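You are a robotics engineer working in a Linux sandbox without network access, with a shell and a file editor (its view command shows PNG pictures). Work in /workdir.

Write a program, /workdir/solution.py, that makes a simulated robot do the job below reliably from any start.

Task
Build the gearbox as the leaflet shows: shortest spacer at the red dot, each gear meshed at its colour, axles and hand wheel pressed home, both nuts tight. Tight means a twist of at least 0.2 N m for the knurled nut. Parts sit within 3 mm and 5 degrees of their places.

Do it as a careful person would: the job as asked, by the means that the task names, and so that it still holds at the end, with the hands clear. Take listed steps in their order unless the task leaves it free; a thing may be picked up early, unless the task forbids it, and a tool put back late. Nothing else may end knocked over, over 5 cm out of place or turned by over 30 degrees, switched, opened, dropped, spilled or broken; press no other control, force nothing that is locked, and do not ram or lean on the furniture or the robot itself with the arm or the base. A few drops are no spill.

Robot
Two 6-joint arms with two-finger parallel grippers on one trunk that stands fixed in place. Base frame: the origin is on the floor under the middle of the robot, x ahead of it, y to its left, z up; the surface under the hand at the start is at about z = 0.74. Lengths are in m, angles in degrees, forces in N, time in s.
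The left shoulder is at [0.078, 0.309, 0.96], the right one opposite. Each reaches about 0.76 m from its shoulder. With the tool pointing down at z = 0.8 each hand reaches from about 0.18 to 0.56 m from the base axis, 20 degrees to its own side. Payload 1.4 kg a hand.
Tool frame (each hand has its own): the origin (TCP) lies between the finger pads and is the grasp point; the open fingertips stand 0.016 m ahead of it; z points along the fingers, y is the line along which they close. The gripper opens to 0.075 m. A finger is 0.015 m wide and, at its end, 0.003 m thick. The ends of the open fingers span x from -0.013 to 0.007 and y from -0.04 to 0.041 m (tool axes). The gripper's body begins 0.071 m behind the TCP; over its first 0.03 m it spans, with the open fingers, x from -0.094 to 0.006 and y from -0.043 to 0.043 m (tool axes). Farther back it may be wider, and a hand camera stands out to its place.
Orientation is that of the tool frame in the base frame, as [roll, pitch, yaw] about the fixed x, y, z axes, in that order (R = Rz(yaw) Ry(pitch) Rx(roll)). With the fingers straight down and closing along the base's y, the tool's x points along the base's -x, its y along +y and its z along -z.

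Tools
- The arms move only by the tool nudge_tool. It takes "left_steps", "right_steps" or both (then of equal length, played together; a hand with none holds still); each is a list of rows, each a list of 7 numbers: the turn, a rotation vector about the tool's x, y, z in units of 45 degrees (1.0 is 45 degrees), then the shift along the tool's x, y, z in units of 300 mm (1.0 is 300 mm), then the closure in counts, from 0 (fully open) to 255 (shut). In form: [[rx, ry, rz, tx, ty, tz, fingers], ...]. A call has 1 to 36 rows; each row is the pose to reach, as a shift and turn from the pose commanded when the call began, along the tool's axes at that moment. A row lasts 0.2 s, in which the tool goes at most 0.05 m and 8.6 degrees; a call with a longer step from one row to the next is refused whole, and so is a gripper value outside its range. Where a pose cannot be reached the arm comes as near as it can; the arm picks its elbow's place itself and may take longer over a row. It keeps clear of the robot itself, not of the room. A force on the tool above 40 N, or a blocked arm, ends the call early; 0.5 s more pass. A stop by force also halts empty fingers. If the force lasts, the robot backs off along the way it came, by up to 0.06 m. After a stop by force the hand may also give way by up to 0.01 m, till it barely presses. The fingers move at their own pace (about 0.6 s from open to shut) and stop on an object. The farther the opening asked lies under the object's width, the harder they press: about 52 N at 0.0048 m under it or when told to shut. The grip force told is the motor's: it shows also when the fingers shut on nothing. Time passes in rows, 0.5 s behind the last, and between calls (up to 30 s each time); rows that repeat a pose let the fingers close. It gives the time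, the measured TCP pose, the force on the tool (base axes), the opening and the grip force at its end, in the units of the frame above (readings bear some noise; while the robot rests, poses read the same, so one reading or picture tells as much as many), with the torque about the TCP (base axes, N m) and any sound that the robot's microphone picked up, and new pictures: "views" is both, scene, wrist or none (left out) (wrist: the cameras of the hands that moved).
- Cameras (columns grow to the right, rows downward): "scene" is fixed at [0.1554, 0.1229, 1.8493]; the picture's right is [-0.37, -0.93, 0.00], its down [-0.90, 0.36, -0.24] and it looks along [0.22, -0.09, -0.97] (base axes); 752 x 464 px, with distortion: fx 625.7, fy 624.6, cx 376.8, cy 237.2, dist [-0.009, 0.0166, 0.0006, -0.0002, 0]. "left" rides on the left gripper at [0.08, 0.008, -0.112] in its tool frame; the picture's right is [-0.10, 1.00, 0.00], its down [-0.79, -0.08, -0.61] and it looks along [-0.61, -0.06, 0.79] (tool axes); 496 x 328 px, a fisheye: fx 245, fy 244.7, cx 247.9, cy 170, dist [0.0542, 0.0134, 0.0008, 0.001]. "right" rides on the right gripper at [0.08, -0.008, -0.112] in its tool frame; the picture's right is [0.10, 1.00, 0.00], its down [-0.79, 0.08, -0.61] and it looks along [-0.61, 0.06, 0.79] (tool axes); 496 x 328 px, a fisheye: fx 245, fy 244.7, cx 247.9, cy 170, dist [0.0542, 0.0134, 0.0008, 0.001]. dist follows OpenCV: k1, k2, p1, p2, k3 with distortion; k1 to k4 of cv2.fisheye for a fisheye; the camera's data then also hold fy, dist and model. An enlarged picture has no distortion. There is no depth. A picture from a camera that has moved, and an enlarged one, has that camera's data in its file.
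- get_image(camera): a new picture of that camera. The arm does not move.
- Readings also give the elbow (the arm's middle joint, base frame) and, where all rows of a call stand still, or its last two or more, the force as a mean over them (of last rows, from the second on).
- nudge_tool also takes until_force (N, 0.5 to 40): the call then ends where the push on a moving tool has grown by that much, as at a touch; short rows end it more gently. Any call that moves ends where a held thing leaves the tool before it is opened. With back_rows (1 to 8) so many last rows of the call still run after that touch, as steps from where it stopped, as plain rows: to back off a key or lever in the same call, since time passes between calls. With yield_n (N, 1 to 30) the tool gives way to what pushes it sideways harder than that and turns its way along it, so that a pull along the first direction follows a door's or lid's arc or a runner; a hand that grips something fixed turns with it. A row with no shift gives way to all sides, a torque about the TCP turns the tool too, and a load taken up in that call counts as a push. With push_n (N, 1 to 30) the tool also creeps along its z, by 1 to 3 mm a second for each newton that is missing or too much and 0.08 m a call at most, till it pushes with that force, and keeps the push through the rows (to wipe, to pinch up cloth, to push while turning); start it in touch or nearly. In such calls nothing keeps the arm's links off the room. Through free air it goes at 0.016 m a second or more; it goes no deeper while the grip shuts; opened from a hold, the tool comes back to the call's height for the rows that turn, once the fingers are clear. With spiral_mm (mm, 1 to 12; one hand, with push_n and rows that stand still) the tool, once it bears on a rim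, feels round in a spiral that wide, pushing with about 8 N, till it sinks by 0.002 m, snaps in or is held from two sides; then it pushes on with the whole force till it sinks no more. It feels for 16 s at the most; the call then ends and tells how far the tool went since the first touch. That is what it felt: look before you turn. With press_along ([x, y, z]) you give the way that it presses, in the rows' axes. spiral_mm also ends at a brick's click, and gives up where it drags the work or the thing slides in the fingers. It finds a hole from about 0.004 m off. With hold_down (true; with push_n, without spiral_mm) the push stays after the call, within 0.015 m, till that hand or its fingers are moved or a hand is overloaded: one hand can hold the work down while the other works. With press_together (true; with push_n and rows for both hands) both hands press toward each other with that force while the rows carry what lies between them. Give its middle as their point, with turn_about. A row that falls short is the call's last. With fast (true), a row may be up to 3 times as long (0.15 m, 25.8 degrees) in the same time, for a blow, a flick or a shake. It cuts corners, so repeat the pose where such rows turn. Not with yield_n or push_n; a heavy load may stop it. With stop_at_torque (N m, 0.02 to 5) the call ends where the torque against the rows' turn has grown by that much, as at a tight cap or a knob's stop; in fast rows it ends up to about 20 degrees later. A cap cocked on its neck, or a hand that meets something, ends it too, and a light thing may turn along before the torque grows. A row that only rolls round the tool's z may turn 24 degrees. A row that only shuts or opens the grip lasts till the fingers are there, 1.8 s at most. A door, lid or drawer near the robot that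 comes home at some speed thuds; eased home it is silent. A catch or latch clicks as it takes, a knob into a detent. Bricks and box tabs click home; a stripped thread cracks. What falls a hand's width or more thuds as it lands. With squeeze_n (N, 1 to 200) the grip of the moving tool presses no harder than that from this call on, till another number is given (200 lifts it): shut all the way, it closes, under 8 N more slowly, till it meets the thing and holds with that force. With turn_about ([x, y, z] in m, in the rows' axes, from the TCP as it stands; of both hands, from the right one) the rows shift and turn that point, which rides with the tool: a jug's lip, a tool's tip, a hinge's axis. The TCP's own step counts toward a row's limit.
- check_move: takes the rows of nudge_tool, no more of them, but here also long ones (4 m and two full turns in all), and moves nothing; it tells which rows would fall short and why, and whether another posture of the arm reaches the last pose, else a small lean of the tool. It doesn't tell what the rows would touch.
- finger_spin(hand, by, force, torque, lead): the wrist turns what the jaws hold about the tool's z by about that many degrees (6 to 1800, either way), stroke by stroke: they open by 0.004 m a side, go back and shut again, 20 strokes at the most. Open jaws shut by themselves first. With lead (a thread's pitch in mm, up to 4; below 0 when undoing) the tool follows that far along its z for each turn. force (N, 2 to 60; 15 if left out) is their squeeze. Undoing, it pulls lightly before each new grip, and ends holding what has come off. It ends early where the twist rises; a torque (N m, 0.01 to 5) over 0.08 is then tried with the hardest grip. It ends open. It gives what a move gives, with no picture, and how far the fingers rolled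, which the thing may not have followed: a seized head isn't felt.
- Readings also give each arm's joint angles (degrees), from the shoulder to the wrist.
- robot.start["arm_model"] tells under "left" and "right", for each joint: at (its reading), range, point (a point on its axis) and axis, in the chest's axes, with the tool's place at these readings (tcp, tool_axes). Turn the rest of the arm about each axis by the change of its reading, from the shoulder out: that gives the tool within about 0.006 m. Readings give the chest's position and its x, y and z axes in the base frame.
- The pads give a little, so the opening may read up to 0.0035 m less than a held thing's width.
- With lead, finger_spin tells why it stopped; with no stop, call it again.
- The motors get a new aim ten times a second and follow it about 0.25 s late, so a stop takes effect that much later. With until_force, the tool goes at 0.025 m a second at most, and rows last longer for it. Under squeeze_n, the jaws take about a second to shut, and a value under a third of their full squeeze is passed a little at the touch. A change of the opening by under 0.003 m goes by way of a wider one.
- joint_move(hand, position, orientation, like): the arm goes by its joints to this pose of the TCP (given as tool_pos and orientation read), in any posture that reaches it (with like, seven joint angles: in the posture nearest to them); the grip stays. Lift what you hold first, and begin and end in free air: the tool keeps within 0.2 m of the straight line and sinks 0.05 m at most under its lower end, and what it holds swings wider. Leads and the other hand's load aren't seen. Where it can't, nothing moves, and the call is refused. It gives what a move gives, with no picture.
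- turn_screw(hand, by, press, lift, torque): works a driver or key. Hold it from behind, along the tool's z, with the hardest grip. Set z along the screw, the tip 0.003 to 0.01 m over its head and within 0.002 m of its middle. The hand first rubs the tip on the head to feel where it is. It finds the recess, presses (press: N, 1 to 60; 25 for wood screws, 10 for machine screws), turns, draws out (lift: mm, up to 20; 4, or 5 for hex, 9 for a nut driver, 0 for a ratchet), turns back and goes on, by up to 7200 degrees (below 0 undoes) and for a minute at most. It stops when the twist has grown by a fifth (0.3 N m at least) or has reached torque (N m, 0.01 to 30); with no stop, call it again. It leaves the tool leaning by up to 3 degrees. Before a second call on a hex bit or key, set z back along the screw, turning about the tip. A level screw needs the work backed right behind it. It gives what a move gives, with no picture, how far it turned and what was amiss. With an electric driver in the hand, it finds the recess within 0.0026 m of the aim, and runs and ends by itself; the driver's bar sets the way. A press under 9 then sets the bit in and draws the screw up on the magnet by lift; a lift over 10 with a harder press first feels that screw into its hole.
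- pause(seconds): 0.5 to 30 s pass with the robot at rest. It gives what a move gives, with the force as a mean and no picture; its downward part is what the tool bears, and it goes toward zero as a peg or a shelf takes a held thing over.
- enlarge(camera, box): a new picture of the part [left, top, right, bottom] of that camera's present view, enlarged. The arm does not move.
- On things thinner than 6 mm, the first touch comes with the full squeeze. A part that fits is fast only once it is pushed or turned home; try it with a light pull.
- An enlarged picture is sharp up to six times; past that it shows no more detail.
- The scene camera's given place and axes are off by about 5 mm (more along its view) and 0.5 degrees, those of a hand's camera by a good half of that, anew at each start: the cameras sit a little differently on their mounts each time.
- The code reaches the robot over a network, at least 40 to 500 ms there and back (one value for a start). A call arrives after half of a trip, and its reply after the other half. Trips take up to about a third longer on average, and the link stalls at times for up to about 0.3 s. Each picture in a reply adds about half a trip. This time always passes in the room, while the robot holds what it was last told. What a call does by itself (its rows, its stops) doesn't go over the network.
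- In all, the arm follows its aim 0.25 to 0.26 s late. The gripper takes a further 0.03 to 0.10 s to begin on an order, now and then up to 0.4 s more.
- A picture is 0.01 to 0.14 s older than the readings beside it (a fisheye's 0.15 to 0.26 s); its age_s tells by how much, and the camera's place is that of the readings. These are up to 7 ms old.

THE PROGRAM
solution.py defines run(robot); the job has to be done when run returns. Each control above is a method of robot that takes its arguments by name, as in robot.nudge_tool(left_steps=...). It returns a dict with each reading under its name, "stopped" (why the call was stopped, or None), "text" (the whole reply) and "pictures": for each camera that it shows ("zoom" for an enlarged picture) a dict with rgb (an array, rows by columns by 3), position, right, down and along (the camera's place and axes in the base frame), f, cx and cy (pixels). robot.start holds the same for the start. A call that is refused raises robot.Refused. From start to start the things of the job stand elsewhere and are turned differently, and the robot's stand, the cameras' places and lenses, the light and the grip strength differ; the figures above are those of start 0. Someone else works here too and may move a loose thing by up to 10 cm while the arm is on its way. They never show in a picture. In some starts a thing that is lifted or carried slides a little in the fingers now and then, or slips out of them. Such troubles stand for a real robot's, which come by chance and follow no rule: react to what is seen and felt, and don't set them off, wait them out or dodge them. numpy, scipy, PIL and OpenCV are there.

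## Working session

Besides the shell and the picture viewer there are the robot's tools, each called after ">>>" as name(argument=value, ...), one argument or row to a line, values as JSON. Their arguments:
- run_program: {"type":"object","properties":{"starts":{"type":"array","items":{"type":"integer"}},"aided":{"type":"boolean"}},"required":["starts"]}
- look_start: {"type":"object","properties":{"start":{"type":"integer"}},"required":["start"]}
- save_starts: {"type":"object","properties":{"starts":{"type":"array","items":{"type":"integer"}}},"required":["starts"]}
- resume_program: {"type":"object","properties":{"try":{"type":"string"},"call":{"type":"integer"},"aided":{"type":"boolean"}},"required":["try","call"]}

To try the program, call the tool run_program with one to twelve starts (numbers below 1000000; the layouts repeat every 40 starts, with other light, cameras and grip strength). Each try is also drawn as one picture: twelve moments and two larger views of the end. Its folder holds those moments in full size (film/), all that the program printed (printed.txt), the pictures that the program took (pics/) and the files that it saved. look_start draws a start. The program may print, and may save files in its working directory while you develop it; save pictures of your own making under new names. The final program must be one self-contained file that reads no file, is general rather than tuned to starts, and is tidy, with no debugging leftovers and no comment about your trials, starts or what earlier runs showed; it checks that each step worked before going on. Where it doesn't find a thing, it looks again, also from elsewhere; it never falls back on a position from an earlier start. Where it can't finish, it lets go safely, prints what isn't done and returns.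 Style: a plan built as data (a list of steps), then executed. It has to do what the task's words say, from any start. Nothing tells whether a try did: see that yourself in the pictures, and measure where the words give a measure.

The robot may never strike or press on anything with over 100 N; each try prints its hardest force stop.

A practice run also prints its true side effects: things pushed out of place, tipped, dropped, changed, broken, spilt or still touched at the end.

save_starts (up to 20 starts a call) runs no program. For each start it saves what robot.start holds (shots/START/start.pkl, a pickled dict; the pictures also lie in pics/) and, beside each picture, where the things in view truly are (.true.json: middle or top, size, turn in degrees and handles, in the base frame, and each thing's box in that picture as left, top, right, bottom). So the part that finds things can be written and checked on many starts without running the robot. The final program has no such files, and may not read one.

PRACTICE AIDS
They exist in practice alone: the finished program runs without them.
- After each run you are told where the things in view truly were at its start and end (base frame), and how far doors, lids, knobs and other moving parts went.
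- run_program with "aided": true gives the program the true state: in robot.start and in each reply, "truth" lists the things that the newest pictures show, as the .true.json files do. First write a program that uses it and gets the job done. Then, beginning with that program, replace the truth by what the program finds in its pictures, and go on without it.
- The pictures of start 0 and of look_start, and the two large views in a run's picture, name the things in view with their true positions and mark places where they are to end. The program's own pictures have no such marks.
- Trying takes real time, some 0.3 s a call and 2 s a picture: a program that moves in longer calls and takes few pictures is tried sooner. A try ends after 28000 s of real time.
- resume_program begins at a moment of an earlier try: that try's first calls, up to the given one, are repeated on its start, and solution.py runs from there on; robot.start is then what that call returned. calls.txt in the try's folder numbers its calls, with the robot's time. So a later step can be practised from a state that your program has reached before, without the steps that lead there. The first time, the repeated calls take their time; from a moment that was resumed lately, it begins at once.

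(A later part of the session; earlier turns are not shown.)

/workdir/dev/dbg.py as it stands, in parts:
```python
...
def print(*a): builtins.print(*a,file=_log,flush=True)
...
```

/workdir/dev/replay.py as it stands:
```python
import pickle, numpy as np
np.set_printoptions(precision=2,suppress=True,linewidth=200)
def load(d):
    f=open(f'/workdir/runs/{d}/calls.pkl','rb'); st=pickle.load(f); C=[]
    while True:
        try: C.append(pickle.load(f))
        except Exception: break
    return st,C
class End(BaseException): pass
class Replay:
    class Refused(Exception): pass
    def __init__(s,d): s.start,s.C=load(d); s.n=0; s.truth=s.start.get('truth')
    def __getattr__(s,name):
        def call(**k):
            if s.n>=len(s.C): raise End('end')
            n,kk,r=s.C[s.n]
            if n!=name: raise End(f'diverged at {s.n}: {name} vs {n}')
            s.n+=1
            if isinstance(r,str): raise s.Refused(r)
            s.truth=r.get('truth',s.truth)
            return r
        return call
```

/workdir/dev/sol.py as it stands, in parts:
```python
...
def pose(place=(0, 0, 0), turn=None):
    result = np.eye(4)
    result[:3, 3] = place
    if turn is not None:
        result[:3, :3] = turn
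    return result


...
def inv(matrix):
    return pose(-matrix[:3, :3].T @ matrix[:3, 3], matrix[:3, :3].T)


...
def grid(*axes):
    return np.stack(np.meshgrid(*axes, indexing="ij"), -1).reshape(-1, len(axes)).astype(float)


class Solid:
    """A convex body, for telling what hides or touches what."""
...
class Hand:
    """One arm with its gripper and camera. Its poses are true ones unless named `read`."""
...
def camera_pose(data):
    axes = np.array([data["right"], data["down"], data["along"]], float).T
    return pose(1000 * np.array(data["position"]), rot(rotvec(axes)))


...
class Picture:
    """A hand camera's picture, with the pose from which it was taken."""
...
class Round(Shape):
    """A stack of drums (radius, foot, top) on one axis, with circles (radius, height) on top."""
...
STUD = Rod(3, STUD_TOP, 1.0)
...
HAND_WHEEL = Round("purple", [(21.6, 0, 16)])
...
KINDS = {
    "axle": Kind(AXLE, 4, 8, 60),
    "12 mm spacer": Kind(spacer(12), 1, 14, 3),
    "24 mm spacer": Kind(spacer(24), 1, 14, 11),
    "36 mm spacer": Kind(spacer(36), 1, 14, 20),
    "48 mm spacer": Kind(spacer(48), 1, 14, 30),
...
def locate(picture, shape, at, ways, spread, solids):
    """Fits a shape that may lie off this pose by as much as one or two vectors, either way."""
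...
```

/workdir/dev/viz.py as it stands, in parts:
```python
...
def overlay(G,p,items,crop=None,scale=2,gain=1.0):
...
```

View /tmp/a.png

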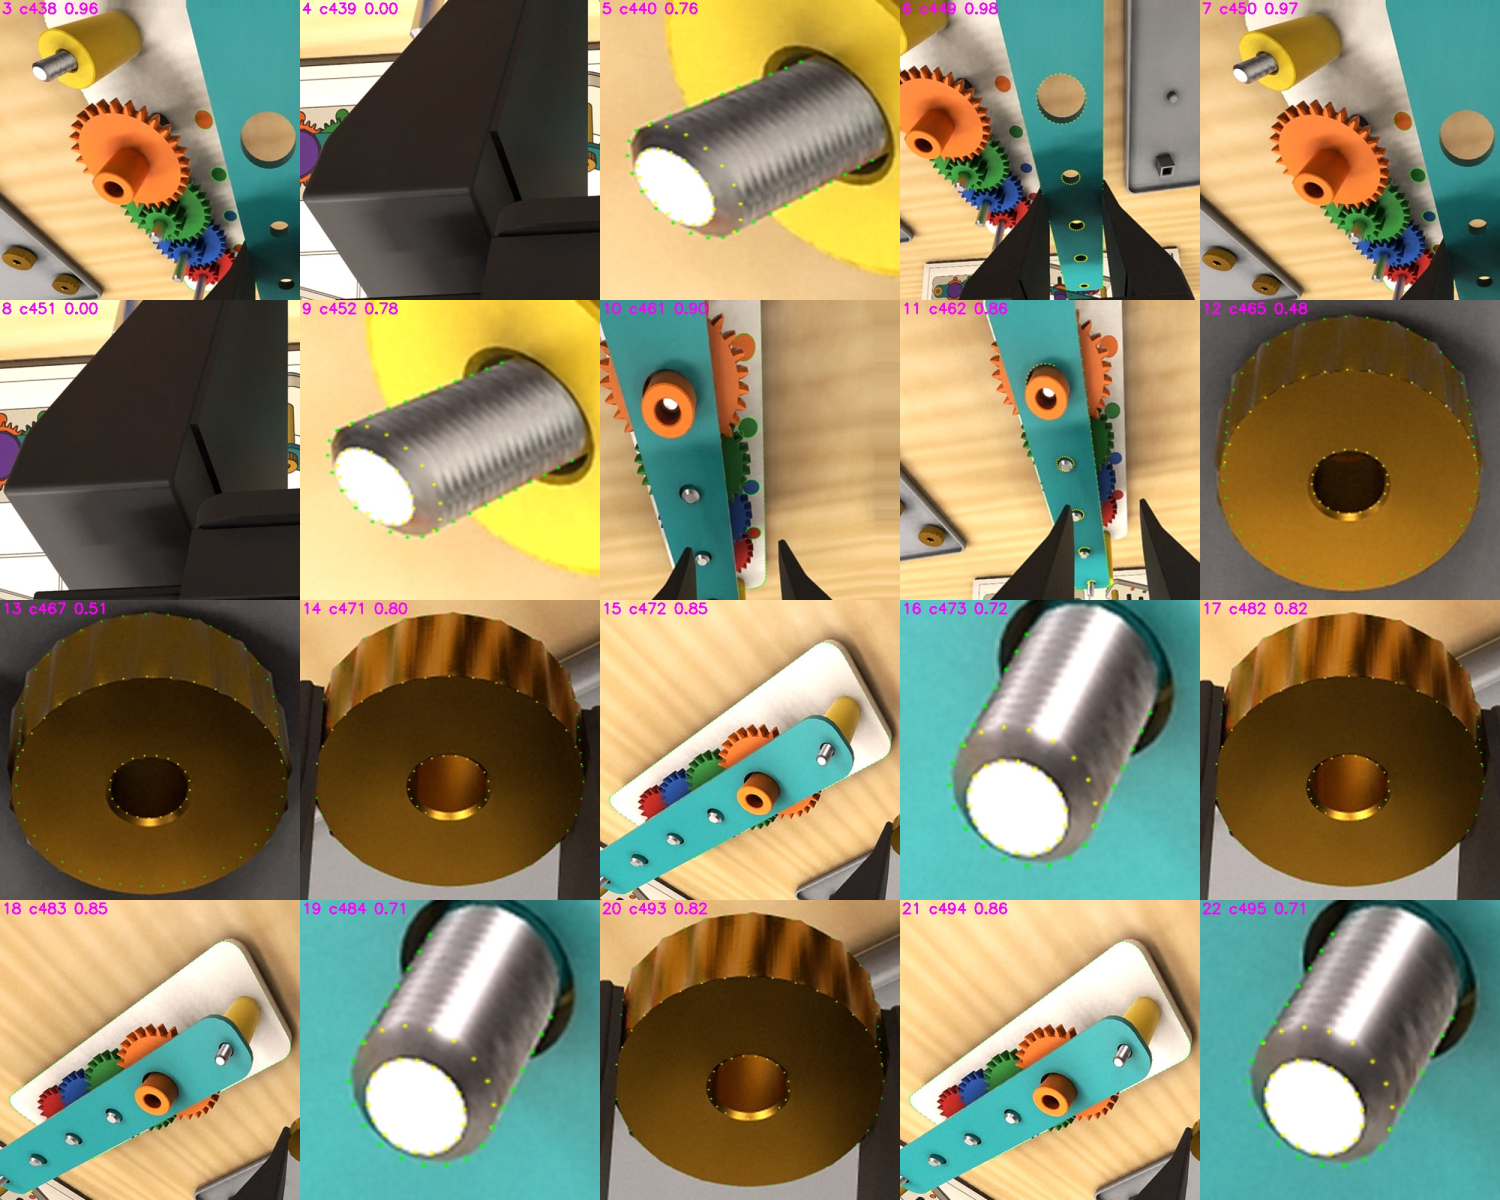

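```bash
cd /workdir; cat > dev/cases.py <<'E'
import sys,pickle,glob; sys.path.insert(0,'/workdir/dev')
import sol
from sol import *
import viz
from replay import load
def cases(run):
    d=glob.glob(f'/workdir/runs/{run}*' if '_' not in run else f'/workdir/runs/{run}')[0]; st,C=load(d.split('/')[-1]); o=sum(1 for _ in open(d+'/calls.txt'))-len(C)
    if 'arm_model' not in st or o: st=pickle.load(open(f'/workdir/shots/{int(d.split("start")[1])%40}/start.pkl','rb'))
    class R: start=st
    f=open(d+'/locate.pkl','rb'); out={}
    while True:
        try: n,who,c,hn,err,white,read,width,sn,at,ways,spread,near,fp,sup=pickle.load(f)
        except EOFError: break
        h=Hand(R,hn); h.error,h.white,h.read,h.width=err,white,read,width
        lens=C[c-1-o][2]['pictures']; lens=lens.get('zoom') or lens[hn]; h.read_mount=inv(read)@camera_pose(lens)
        out[n]=dict(n=n,who=who,p=Picture(lens,h),name=sn,shape=KINDS[sn].shape if sn in KINDS else getattr(sol,sn,None),at=at,ways=ways,spread=spread,near=near,pose=fp,sup=sup,C=C,c=c-1-o)
    return out
def solids(c): return [(a,Solid(s)) for a,s in c['near']]
def F(v): return '['+' '.join('%.1f'%x for x in np.ravel(v))+']'
def ov(c,shape,at,gain=1.3,crop=30): return viz.overlay(vars(sol),c['p'],[(shape,at,solids(c))],crop,gain=gain)
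E
cat > /tmp/t.py <<'E'
import sys; sys.path.insert(0,'/workdir/dev')
from cases import *
K=cases('022'); C=K[12]['C']
print({str(t['size']) for n,k,r in C for t in r.get('truth',[]) if 'nut' in t['name']},C[-1][2]['right_grip_width'],{t['name'] for n,k,r in C for t in r.get('truth',[])})
ims=[]
for i,sh in ((12,Round("brass",[(12.7,0,12)],[(3.7,12)])),(14,Round("brass",[(12.7,0,12)],[(3.7,12)])),(34,HAND_WHEEL),(37,HAND_WHEEL),(16,STUD),(33,Round("brass",[(12.7,0,12)],[(3.7,12)]))):
    c=K[i]; f=locate(c['p'],sh,c['at'],c['ways'],c['spread'],solids(c)); print(i,f.support,F(f.pose[:3,3]-c['at'][:3,3])); ims.append(ov(c,sh,f.pose,1.6 if i!=16 else 1,50))
viz.grid(ims,3,size=500)
E
python3 /tmp/t.py
```

```text
{'[0.026, 0.026, 0.013]'} 0.0 {'gearbox pillar', 'gearbox bridge', 'green gearbox gear', 'gearbox base', 'long spacer', 'hand wheel', 'steel axle', 'orange gearbox gear', 'knurled nut', 'blue gearbox gear', 'longest spacer', 'red gearbox gear'}
12 0.5934982558792957 [1.2 1.7 -1.0]
14 0.619650216444667 [0.3 0.8 -1.1]
34 0.8192743471743807 [3.2 -1.2 -0.3]
37 0.7636281712536946 [0.1 -0.0 -0.4]
16 0.717447531031255 [-0.1 0.2 -0.0]
33 0.5391058467012196 [0.3 -0.2 5.3]
```

View /tmp/a.png

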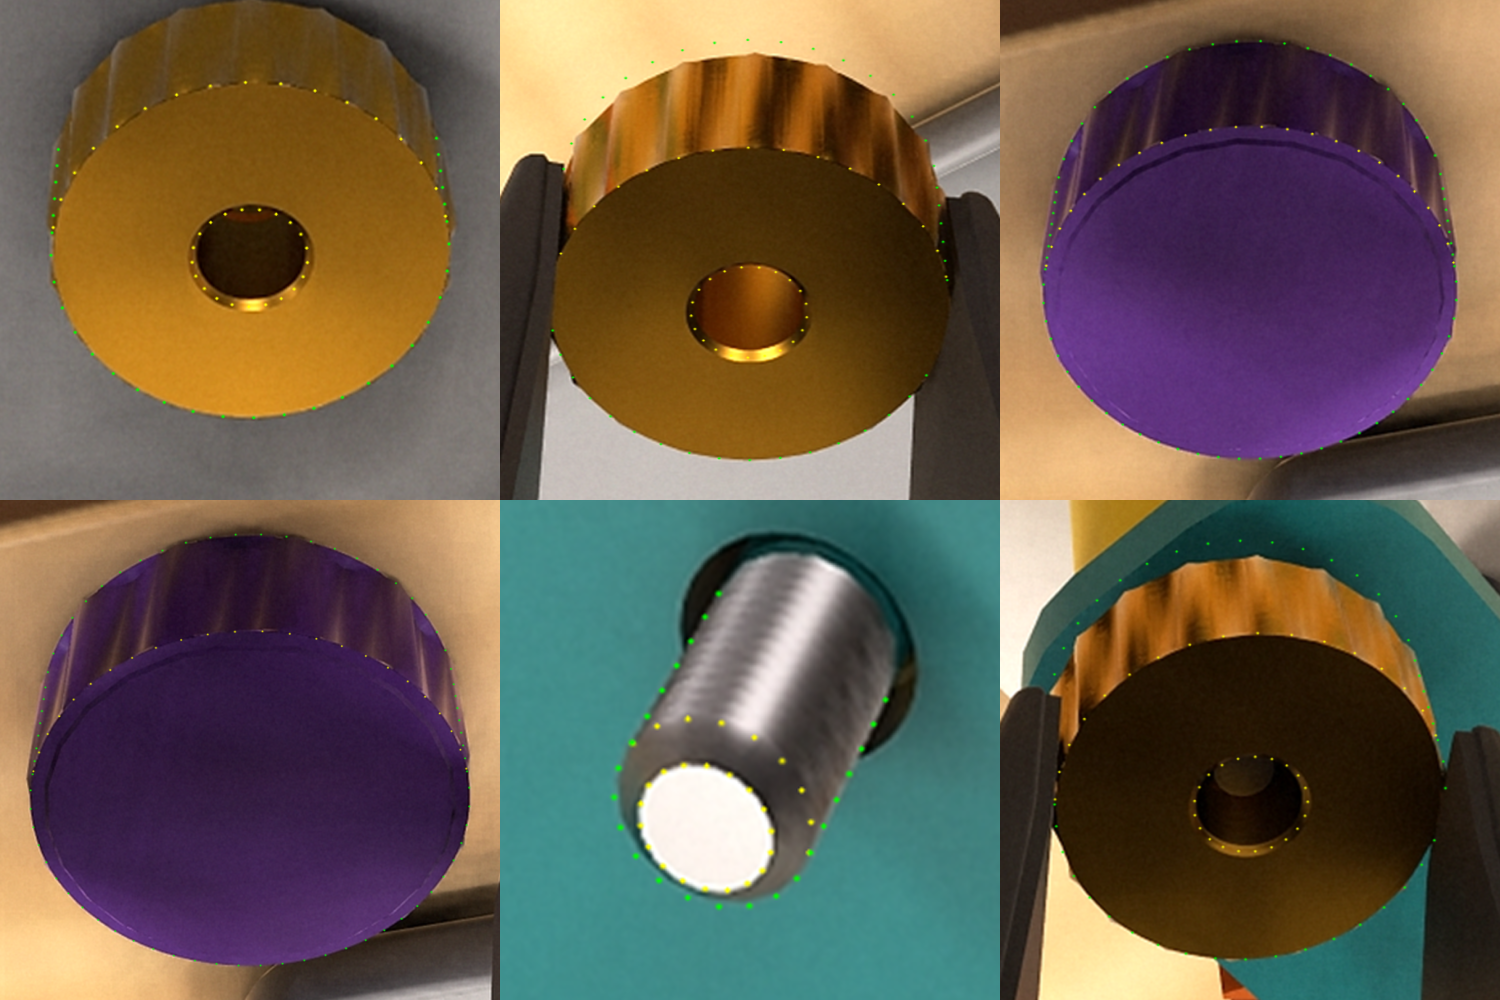

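```bash
cd /workdir; cat > /tmp/k.py <<'E'
import sys; sys.path.insert(0,'/workdir/dev')
from replay import load
import numpy as np
st,C=load('022_start0')
for i,(n,k,r) in enumerate(C[-12:]):
    t=[t for t in r.get('truth',[]) if 'wheel' in t['name']]
    if 'right_tool_pos' in r: print(r['time'],r['right_tool_pos'],[(x['centre'],x['size'],x['tilt']) for x in t],r['right_grip_width'],r['right_ft_force'],r['stopped'])
E
python3 /tmp/k.py; ls runs/022_start0/film
```

```text
892.4 [0.3107, 0.0809, 0.9096] [([0.263, -0.351, 0.748], [0.044, 0.044, 0.016], 0)] 0.0248 [-0.5, 0.8, -1.6] None
893.1 [0.3094, 0.0818, 0.9093] [([0.263, -0.351, 0.748], [0.044, 0.044, 0.016], 0)] 0.0248 [-0.3, -1.2, -0.1] None
901.0 [0.259, -0.351, 0.7937] [([0.263, -0.351, 0.748], [0.044, 0.044, 0.016], 0)] 0.0628 [0.9, 0.1, 0.2] None
903.3 [0.2624, -0.3513, 0.7744] [([0.263, -0.351, 0.748], [0.044, 0.044, 0.016], 0)] 0.0517 [0.3, -0.2, 1.7] None
904.3 [0.2623, -0.3513, 0.7743] [([0.263, -0.351, 0.748], [0.044, 0.044, 0.016], 0)] 0.0517 [-0.5, -0.5, 0.2] None
905.3 [0.2623, -0.3513, 0.7743] [([0.263, -0.351, 0.748], [0.044, 0.044, 0.016], 0)] 0.0517 [-0.8, 0.3, 0.6] None
906.3 [0.2622, -0.3513, 0.7743] [([0.263, -0.351, 0.748], [0.044, 0.044, 0.016], 0)] 0.0517 [0.2, -0.1, 1.1] None
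907.3 [0.2621, -0.3512, 0.7743] [([0.263, -0.351, 0.748], [0.044, 0.044, 0.016], 0)] 0.0 [-1.6, 0.1, 0.9] None
00_652s.png
01_687s.png
02_687s.png
03_725s.png
04_725s.png
05_765s.png
06_765s.png
07_806s.png
08_806s.png
09_890s.png
10_890s.png
11_907s.png
```

View /workdir/runs/022_start0/film.png

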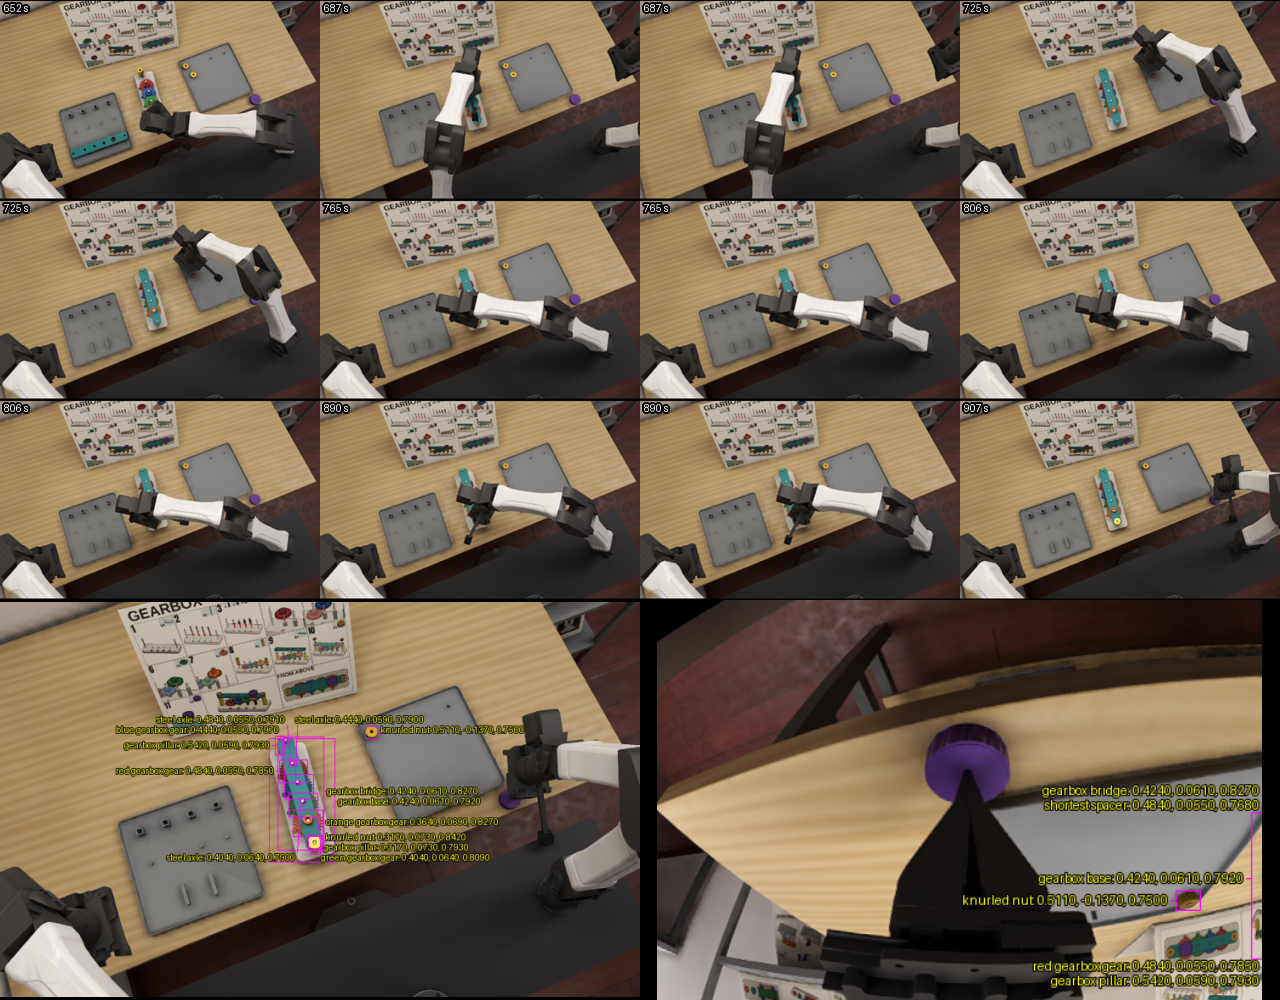

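```bash
cd /workdir && ls -la . src dev && wc -l src/*.py
```

```text
.:
total 124
drwxr-xr-x  9 agent agent  4096 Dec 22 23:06 .
drwxr-xr-x 22 root  root   4096 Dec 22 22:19 ..
drwxr-xr-x  3 agent agent  4096 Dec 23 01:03 dev
-rw-r--r--  1 agent agent   532 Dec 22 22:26 mont.py
drwxr-xr-x  2 agent agent  4096 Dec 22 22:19 pics
drwxr-xr-x 38 agent agent  4096 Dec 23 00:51 runs
drwxr-xr-x 22 agent agent  4096 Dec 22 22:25 shots
-rw-r--r--  1 agent agent 79335 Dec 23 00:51 solution.py
drwxr-xr-x  2 agent agent  4096 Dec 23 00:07 src
drwxr-xr-x  3 agent agent  4096 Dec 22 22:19 start0
drwxr-xr-x  2 agent agent  4096 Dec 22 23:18 state

dev:
total 936
drwxr-xr-x 3 agent agent   4096 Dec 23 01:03 .
drwxr-xr-x 9 agent agent   4096 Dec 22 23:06 ..
drwxr-xr-x 2 agent agent   4096 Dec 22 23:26 __pycache__
-rw-r--r-- 1 agent agent    369 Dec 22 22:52 build.py
-rw-r--r-- 1 agent agent   1252 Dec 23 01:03 cases.py
-rw-r--r-- 1 agent agent   3292 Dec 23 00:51 dbg.py
-rw-r--r-- 1 agent agent   1572 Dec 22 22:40 em0.py
-rw-r--r-- 1 agent agent   1696 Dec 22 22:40 em1.py
-rw-r--r-- 1 agent agent   1933 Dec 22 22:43 em2.py
-rw-r--r-- 1 agent agent   3777 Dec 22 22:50 fing0.py
-rw-r--r-- 1 agent agent   2289 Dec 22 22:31 lib0.py
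-rw-r--r-- 1 agent agent    638 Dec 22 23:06 mkstate.py
-rw-r--r-- 1 agent agent    510 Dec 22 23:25 mv.py
-rw-r--r-- 1 agent agent 755758 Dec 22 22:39 pnp.pkl
-rw-r--r-- 1 agent agent   3976 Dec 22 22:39 pnp0.py
-rw-r--r-- 1 agent agent    573 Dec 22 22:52 rec.py
-rw-r--r-- 1 agent agent    790 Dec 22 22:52 replay.py
-rw-r--r-- 1 agent agent  72573 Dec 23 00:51 sol.py
-rw-r--r-- 1 agent agent    994 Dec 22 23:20 st.py
-rw-r--r-- 1 agent agent   1598 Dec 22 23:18 t_stock.py
-rw-r--r-- 1 agent agent    494 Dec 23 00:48 tl.py
-rw-r--r-- 1 agent agent    781 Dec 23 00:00 trk.py
-rw-r--r-- 1 agent agent   1279 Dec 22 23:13 viz.py
-rw-r--r-- 1 agent agent   1012 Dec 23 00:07 x_all.py
-rw-r--r-- 1 agent agent   2035 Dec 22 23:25 x_axle.py
-rw-r--r-- 1 agent agent   1364 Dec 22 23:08 x_close.py
-rw-r--r-- 1 agent agent    817 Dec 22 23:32 x_joint.py
-rw-r--r-- 1 agent agent    808 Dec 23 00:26 x_lib.py
-rw-r--r-- 1 agent agent   1060 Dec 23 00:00 x_rep.py
-rw-r--r-- 1 agent agent   1524 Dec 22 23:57 x_sp.py
-rw-r--r-- 1 agent agent    878 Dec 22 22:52 x_survey.py
-rw-r--r-- 1 agent agent   1093 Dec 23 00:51 x_t.py
-rw-r--r-- 1 agent agent    838 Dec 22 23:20 x_touch.py

src:
total 96
drwxr-xr-x 2 agent agent  4096 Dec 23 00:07 .
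drwxr-xr-x 9 agent agent  4096 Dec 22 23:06 ..
-rw-r--r-- 1 agent agent  4541 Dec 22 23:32 10_base.py
-rw-r--r-- 1 agent agent 11091 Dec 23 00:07 20_arm.py
-rw-r--r-- 1 agent agent 12161 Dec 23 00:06 30_vision.py
-rw-r--r-- 1 agent agent  8154 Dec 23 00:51 40_shapes.py
-rw-r--r-- 1 agent agent  2337 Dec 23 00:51 45_parts.py
-rw-r--r-- 1 agent agent  3327 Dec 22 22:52 50_calib.py
-rw-r--r-- 1 agent agent  6129 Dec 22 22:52 60_bench.py
-rw-r--r-- 1 agent agent  7141 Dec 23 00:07 65_search.py
-rw-r--r-- 1 agent agent  6149 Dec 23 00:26 70_room.py
-rw-r--r-- 1 agent agent  5337 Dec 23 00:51 75_hands.py
-rw-r--r-- 1 agent agent  6208 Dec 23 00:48 80_mount.py
  152 src/10_base.py
  229 src/20_arm.py
  254 src/30_vision.py
  161 src/40_shapes.py
   51 src/45_parts.py
   73 src/50_calib.py
  135 src/60_bench.py
  138 src/65_search.py
  131 src/70_room.py
  110 src/75_hands.py
  152 src/80_mount.py
 1586 total
```

```bash
cd /workdir && cat src/10_base.py src/20_arm.py
```

```text
"""Builds the gearbox with two arms, guided by the hand cameras.

The arms are first calibrated against the base plate, then the bench is surveyed, and the steps
of PLAN are carried out one by one, each checked in pictures before the next begins.
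Lengths are in mm, angles in radians, and poses are 4 x 4 matrices in the robot's base frame.
"""
import itertools
from collections import namedtuple

import cv2
import numpy as np
from scipy.optimize import linear_sum_assignment
from scipy.spatial import ConvexHull
from scipy.spatial.transform import Rotation

DEG = np.pi / 180
TABLE = 740.0                   # heights of the bench top and of a tray's floor
TRAY = 744.0
PLATE = 22.0                    # thickness of the base plate
AXLE_X = (-60.45, -20.15, 20.15, 60.45)     # along the plate, from the red dot to the orange one
STUD_X = (-108.0, 108.0)
STUD_TOP = 82.0                 # heights over the plate
AXLE_TOP = 72.0
HUB_TOP = 82.0
UP = np.array([0.0, 0.0, 1.0])


class Trouble(Exception):
    """A step did not work out as it should."""


# ---------------------------------------------------------------- geometry

def rot(vector):
    return cv2.Rodrigues(np.asarray(vector, float))[0]


def rotvec(matrix):
    return Rotation.from_matrix(matrix[:3, :3]).as_rotvec()


def pose(place=(0, 0, 0), turn=None):
    result = np.eye(4)
    result[:3, 3] = place
    if turn is not None:
        result[:3, :3] = turn
    return result


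def upright(x, y, z, yaw=0.0):
    return pose((x, y, z), rot(yaw * UP))


def twist(six):
    """The pose made of a shift (first three numbers) and a rotation vector (last three)."""
    return pose(six[:3], rot(six[3:]))


def untwist(matrix):
    return np.r_[matrix[:3, 3], rotvec(matrix)]


def inv(matrix):
    return pose(-matrix[:3, :3].T @ matrix[:3, 3], matrix[:3, :3].T)


def carry(matrix, points):
    return np.asarray(points, float) @ matrix[:3, :3].T + matrix[:3, 3]


def raised(matrix, height):
    return pose(height * UP) @ matrix


def turned(matrix, vector, about):
    """The pose turned by a rotation vector about a point, both given in the base frame."""
    return pose(about, rot(vector)) @ pose(-np.asarray(about)) @ matrix


def yaw_of(matrix):
    return np.arctan2(matrix[1, 0], matrix[0, 0])


def tilt_of(matrix):
    return np.arccos(np.clip(matrix[2, 2], -1, 1))


def wrap(angle, period=2 * np.pi):
    return (angle + period / 2) % period - period / 2


def norm(vectors):
    return np.linalg.norm(vectors, axis=-1)


def unit(vectors):
    return vectors / (norm(vectors)[..., None] + 1e-12)


def radial(angles):
    angles = np.asarray(angles, float)
    return np.stack([np.cos(angles), np.sin(angles), np.zeros_like(angles)], -1)


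def span(reach, step):
    count = int(round(reach / step))
    return step * np.arange(-count, count + 1)


def grid(*axes):
    return np.stack(np.meshgrid(*axes, indexing="ij"), -1).reshape(-1, len(axes)).astype(float)


class Solid:
    """A convex body, for telling what hides or touches what."""

    def __init__(self, corners):
        self.corners = np.asarray(corners, float)
        planes = np.unique(ConvexHull(self.corners).equations.round(6), axis=0)
        self.normals, self.offsets = planes[:, :3], planes[:, 3]

    def skin(self, step):
        """Points all over its surface."""
        points = []
        for face in self.corners[ConvexHull(self.corners).simplices]:
            shares = np.linspace(0, 1, 2 + int(2 * norm(np.ptp(face, axis=0)) / step))
            shares = grid(shares, shares)
            points.append(face[0] + shares[shares.sum(1) < 1.001] @ (face[1:] - face[0]))
        points = np.vstack(points)
        _, some = np.unique(np.round(points / step), axis=0, return_index=True)
        return np.vstack([self.corners, points[some]])

    def blocks(self, eye, points, beyond=-0.8):
        """Whether the line of sight to each point, lengthened by `beyond`, meets the body."""
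        rays = points - eye
        length = norm(rays)
        rate = (rays / length[:, None]) @ self.normals.T
        cross = -(self.normals @ eye + self.offsets) / np.where(rate == 0, 1e-12, rate)
        enter = np.where(rate < 0, cross, 0).max(1)
        leave = np.where(rate < 0, np.inf, cross).min(1)
        return enter < np.minimum(leave, length + beyond)


def block(xs, ys, zs):
    return Solid(grid(xs, ys, zs))


def drum(radius, low, high, x=0.0):
    ring = radius * radial(np.arange(16) * np.pi / 8)
    return Solid(np.vstack([ring + (x, 0, low), ring + (x, 0, high)]))


# ---------------------------------------------------------------- the arms

# The arm with its upper arm upright and its forearm level, from the foot of the first joint.
JOINT_POINTS = np.array([[0, 0, 0], [20, 0, 40.9], [20, 0, 304.9], [265, 0, 364.9],
                         [265, 0, 290.9], [265, 0, 290.9]])
JOINT_AXES = np.array([[0, 0, 1], [0, 1, 0], [0, 1, 0], [0, 1, 0], [1, 0, 0], [0, 0, 1]], float)
JOINT_RANGE = DEG * np.array([[-120, 120], [-60, 118], [-70, 85], [-178, -2], [-88, 88],
                              [-118, 118]])
TOOL_DOWN = np.diag([-1.0, 1.0, -1.0])
TOOL_AT_ZERO = pose((221, 0, 124.6), TOOL_DOWN)
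LINK_MASS = np.array([0.1, 1.2, 0.9, 0.45, 0.35, 0.7])
LINK_MIDDLE = np.array([[20, 0, 41], [20, 0, 173], [142, 0, 335], [285, 0, 328], [265, 0, 256],
                        [265, 0, 225]])
FULL_OPEN = 75.0
FINGERTIP = 14.5                # how far the fingers stand ahead of the tool's origin

# What an arm's readings leave out, each with its usual value and its spread: joint offsets, sag
# for each N m, the camera's shift and turn on its mount, and the shift and turn of the whole arm.
ERROR_MEAN = np.r_[np.zeros(6), DEG * np.array([0.045, 0.06, 0.45, 1.1]), np.zeros(9),
                   DEG * np.array([0, -0.8, 0])]
ERROR_SPREAD = np.r_[DEG * np.array([0.7, 1, 1, 4, 4, 4]), DEG * np.array([0.02, 0.06, 0.2, 0.5]),
                     [3, 3, 3], [0.3 * DEG] * 3, [12, 12, 8], DEG * np.array([0.2, 0.5, 0.1])]
MOUNT_ERROR = slice(10, 16)


def link_poses(angles, foot):
    links, link = [], pose(foot)
    for angle, point, axis in zip(angles, JOINT_POINTS, JOINT_AXES):
        turn = rot(angle * axis)
        link = link @ pose(point - turn @ point, turn)
        links.append(link)
    return np.array(links)


def forward(angles, foot):
    return link_poses(angles, foot)[-1] @ TOOL_AT_ZERO


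def inverse(tool, foot):
    """The joint angles for a tool pose; out of reach, the elbow comes out straight."""
    wrist = carry(tool, (-44, 0, -166.3)) - foot
    swing = np.arctan2(wrist[1], wrist[0])
    local = rot(-swing * UP) @ tool[:3, :3] @ TOOL_DOWN
    pitch = np.arctan2(local[0, 2], local[2, 2])
    out = np.hypot(wrist[0], wrist[1]) + 74 * np.sin(pitch) - 20
    high = wrist[2] + 74 * np.cos(pitch) - 40.9
    upper, fore = 264.0, np.hypot(245, 60)
    bend = np.arccos(np.clip((out ** 2 + high ** 2 - upper ** 2 - fore ** 2) / (2 * upper * fore),
                             -1, 1))
    shoulder = np.arctan2(out, high) - np.arctan2(fore * np.sin(bend), upper + fore * np.cos(bend))
    elbow = bend - np.arctan2(245, 60)
    return np.array([swing, shoulder, elbow, pitch - shoulder - elbow,
                     -np.arcsin(np.clip(local[1, 2], -1, 1)), np.arctan2(local[1, 0], local[1, 1])])


def joint_room(angles):
    return np.minimum(angles - JOINT_RANGE[:, 0], JOINT_RANGE[:, 1] - angles).min()


def gravity_torques(links):
    turns, places = links[:, :3, :3], links[:, :3, 3]
    middles, points, axes = (np.einsum("nij,nj->ni", turns, v)
                             for v in (LINK_MIDDLE, JOINT_POINTS, JOINT_AXES))
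    lever = np.cumsum((LINK_MASS[:, None] * (middles + places))[::-1], 0)[::-1] \
        - np.cumsum(LINK_MASS[::-1])[::-1, None] * (points + places)
    return 9.81e-3 * (lever[:, 0] * axes[:, 1] - lever[:, 1] * axes[:, 0])


def true_tool(read, foot, error):
    """Where the tool really is when it is read at this pose."""
    angles = inverse(read, foot)
    links = link_poses(angles, foot)
    bent = angles + error[:6] + np.r_[0, error[6:10], 0] * gravity_torques(links)
    return pose(foot) @ twist(error[16:]) @ link_poses(bent, np.zeros(3))[-1] @ inv(links[-1]) @ read


def tool_turn(yaw, lean=0.0):
    """Fingers down, the camera facing toward `yaw`, the fingertips leant that way by `lean`."""
    return rot(yaw * UP) @ TOOL_DOWN @ rot((0, -lean, 0))


def finger(side, *levels):
    """A piece of a finger, from (z, back edge, inner face, outer face) at each level."""
    return Solid([(x, side * y, z) for z, back, inner, outer in levels
                  for x in (back, 5.7) for y in (inner, outer)])


FINGER_LEVELS = ((FINGERTIP, -5.3, 0, 2.8), (-14.5, -31.3, 0.3, 8), (-44, -60, 2, 21),
                 (-50, -94, 0, 25), (-68, -94, 0, 28))
FINGERS = {side: [finger(side, *FINGER_LEVELS[i:i + 2]) for i in range(4)] for side in (-1, 1)}
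HAND_BODY = [block((-94, 7), (-52, 52), (-62, -86)), drum(31, -200, -86, x=-44),
             block((-90, -44), (-20, 20), (-115, -86))]
CAMERA_STALK = block((-15, 94), (-21, 21), (-126, -98))
WRIST_MOTOR = block((235, 365), (-35, 35), (258, 400))


def hand_solids(tool, width):
    solids = [(tool, solid) for solid in HAND_BODY]
    for side, pieces in FINGERS.items():
        at = tool @ pose((0, side * width / 2, 0))
        solids += [(at, piece) for piece in pieces]
    return solids


class Hand:
    """One arm with its gripper and camera. Its poses are true ones unless named `read`."""

    def __init__(self, robot, name):
        self.robot, self.name = robot, name
        model, start = robot.start["arm_model"][name], robot.start
        self.side = np.sign(model["point"][0][1])
        chest = 1000 * np.round(start["chest position"], 3)
        self.foot = chest + 1000 * np.array(model["point"][0])
        self.lens = start["pictures"][name]
        self.error = ERROR_MEAN.copy()
        self.white = np.ones(3)         # the colour in which its camera shows white
        self.heard = []
        self.note(start)
        self.read = pose(chest + 1000 * np.array(model["tcp"]),
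                         rot(rotvec(np.array(model["tool_axes"]).T)))
        self.read_mount = inv(self.read) @ camera_pose(self.lens)
        self.aim = self.read            # the pose last commanded, as it would be read
        self.aim_known = True           # false after a call that stopped or gave way
        self.opening = FULL_OPEN        # the opening last commanded
        self.holds = None               # the part in the fingers, and its pose in the tool's frame
        self.grip = None

    def note(self, reply):
        self.reply = reply
        self.heard += [line for line in reply["text"].splitlines() if line.startswith("heard")]
        self.read = pose(1000 * np.array(reply[self.name + "_tool_pos"]), Rotation.from_euler(
            "xyz", reply[self.name + "_orientation"], degrees=True).as_matrix())
        self.width = 1000 * reply[self.name + "_grip_width"]
        self.force = np.array(reply.get(self.name + "_mean force", reply[self.name + "_ft_force"]))
        return reply

    @property
    def tool(self):
        return true_tool(self.read, self.foot, self.error)

    @property
    def mount(self):
        return self.read_mount @ twist(self.error[MOUNT_ERROR])

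    def reading_for(self, tool):
        read = tool
        for _ in range(4):
            read = read @ inv(true_tool(read, self.foot, self.error)) @ tool
        return read

    def angles_for(self, tool):
        """Close to the joint angles that would be read with the tool at this pose."""
        mounted = inv(pose(self.foot) @ twist(self.error[16:])) @ tool
        sag = np.r_[0, self.error[6:10], 0] * (0, 10, 5, 0.3, 0, 0)
        return inverse(mounted, np.zeros(3)) - self.error[:6] - sag

    def room(self, *tools):
        """How far the nearest joint stays from its end at these poses."""
        return min(joint_room(self.angles_for(tool)) for tool in tools)

    def bearing(self, point):
        return np.arctan2(point[1] - self.foot[1], point[0] - self.foot[0])

    def send(self, aims, opening=None, **options):
        """Plays commanded poses, one to a row. Gives why the arm was stopped, or None."""
        if opening is not None:
            self.opening = float(np.clip(opening, 0, FULL_OPEN))
        closure = 255 * (1 - self.opening / FULL_OPEN)
        for first in range(0, len(aims), 36):
            chunk = aims[first:first + 36]
            steps = [untwist(inv(self.aim) @ aim) for aim in chunk]
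            rows = [np.r_[s[3:] / (45 * DEG), s[:3] / 300, closure].tolist() for s in steps]
            reply = self.note(self.robot.nudge_tool(**{self.name + "_steps": rows}, **options))
            self.aim = chunk[-1]
            if reply["stopped"] or "push_n" in options:
                self.aim, self.aim_known = self.read, False
            if reply["stopped"]:
                return reply["stopped"]
        return None

    def move(self, *tools, step=25.0, opening=None, **options):
        """Goes in straight lines through these poses, by `step` mm to a row at the most."""
        aims, last = [], self.aim
        for tool in tools:
            way = untwist(inv(last) @ self.reading_for(tool))
            count = 1 + int(max(norm(way[:3]) / step, norm(way[3:]) / min(7 * DEG, step * DEG)))
            aims += [last @ twist(way * (i + 1) / count) for i in range(count)]
            last = aims[-1]
        return self.send(aims, opening, **options)

    def motion(self, point):
        """How a point that rides with the tool moves as each of the first three joints turns."""
        links = link_poses(inverse(self.aim, self.foot), self.foot)
        return np.array([np.cross(link[:3, :3] @ axis, point - carry(link, on_axis))
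                         for link, axis, on_axis in zip(links[:3], JOINT_AXES, JOINT_POINTS)]).T

    def turn_joints(self, by, shares=(1,), **options):
        """Turns the first joints alone. The wrist, which friction makes coarse, stays as it is."""
        angles, change = inverse(self.aim, self.foot), np.r_[by, 0, 0, 0]
        return self.send([forward(angles + share * change, self.foot) for share in shares], **options)

    def take_aim(self):
        """In free air, gives the arm a commanded pose that is known exactly."""
        if not self.aim_known:
            self.note(self.robot.joint_move(
                hand=self.name, position=(self.aim[:3, 3] / 1000).tolist(),
                orientation=Rotation.from_matrix(self.aim[:3, :3]).as_euler("xyz", True).tolist()))
            self.aim_known = True

    def fingers(self, opening, **options):
        self.send([self.aim], opening, **options)

    def look(self, points=None, margin=4.0):
        """A picture: the whole view, or enlarged round these points of the base frame."""
        if points is None:
            data = self.robot.get_image(camera=self.name)["pictures"][self.name]
        else:
            pixels = lens_pixels(self.lens, carry(inv(self.tool @ self.mount), points))
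            size = np.array(self.lens["rgb"].shape[1::-1])
            half = np.minimum(np.maximum(np.ptp(pixels, axis=0) / 2 + margin, 42), size / 2)
            middle = np.clip((pixels.min(0) + pixels.max(0)) / 2, half, size - half)
            box = [int(round(v)) for v in np.r_[middle - half, middle + half]]
            data = self.robot.enlarge(camera=self.name, box=box)["pictures"]["zoom"]
        self.read = camera_pose(data) @ inv(self.read_mount)
        if self.holds:
            self.holds.pose = self.tool @ self.grip
        return Picture(data, self)
```

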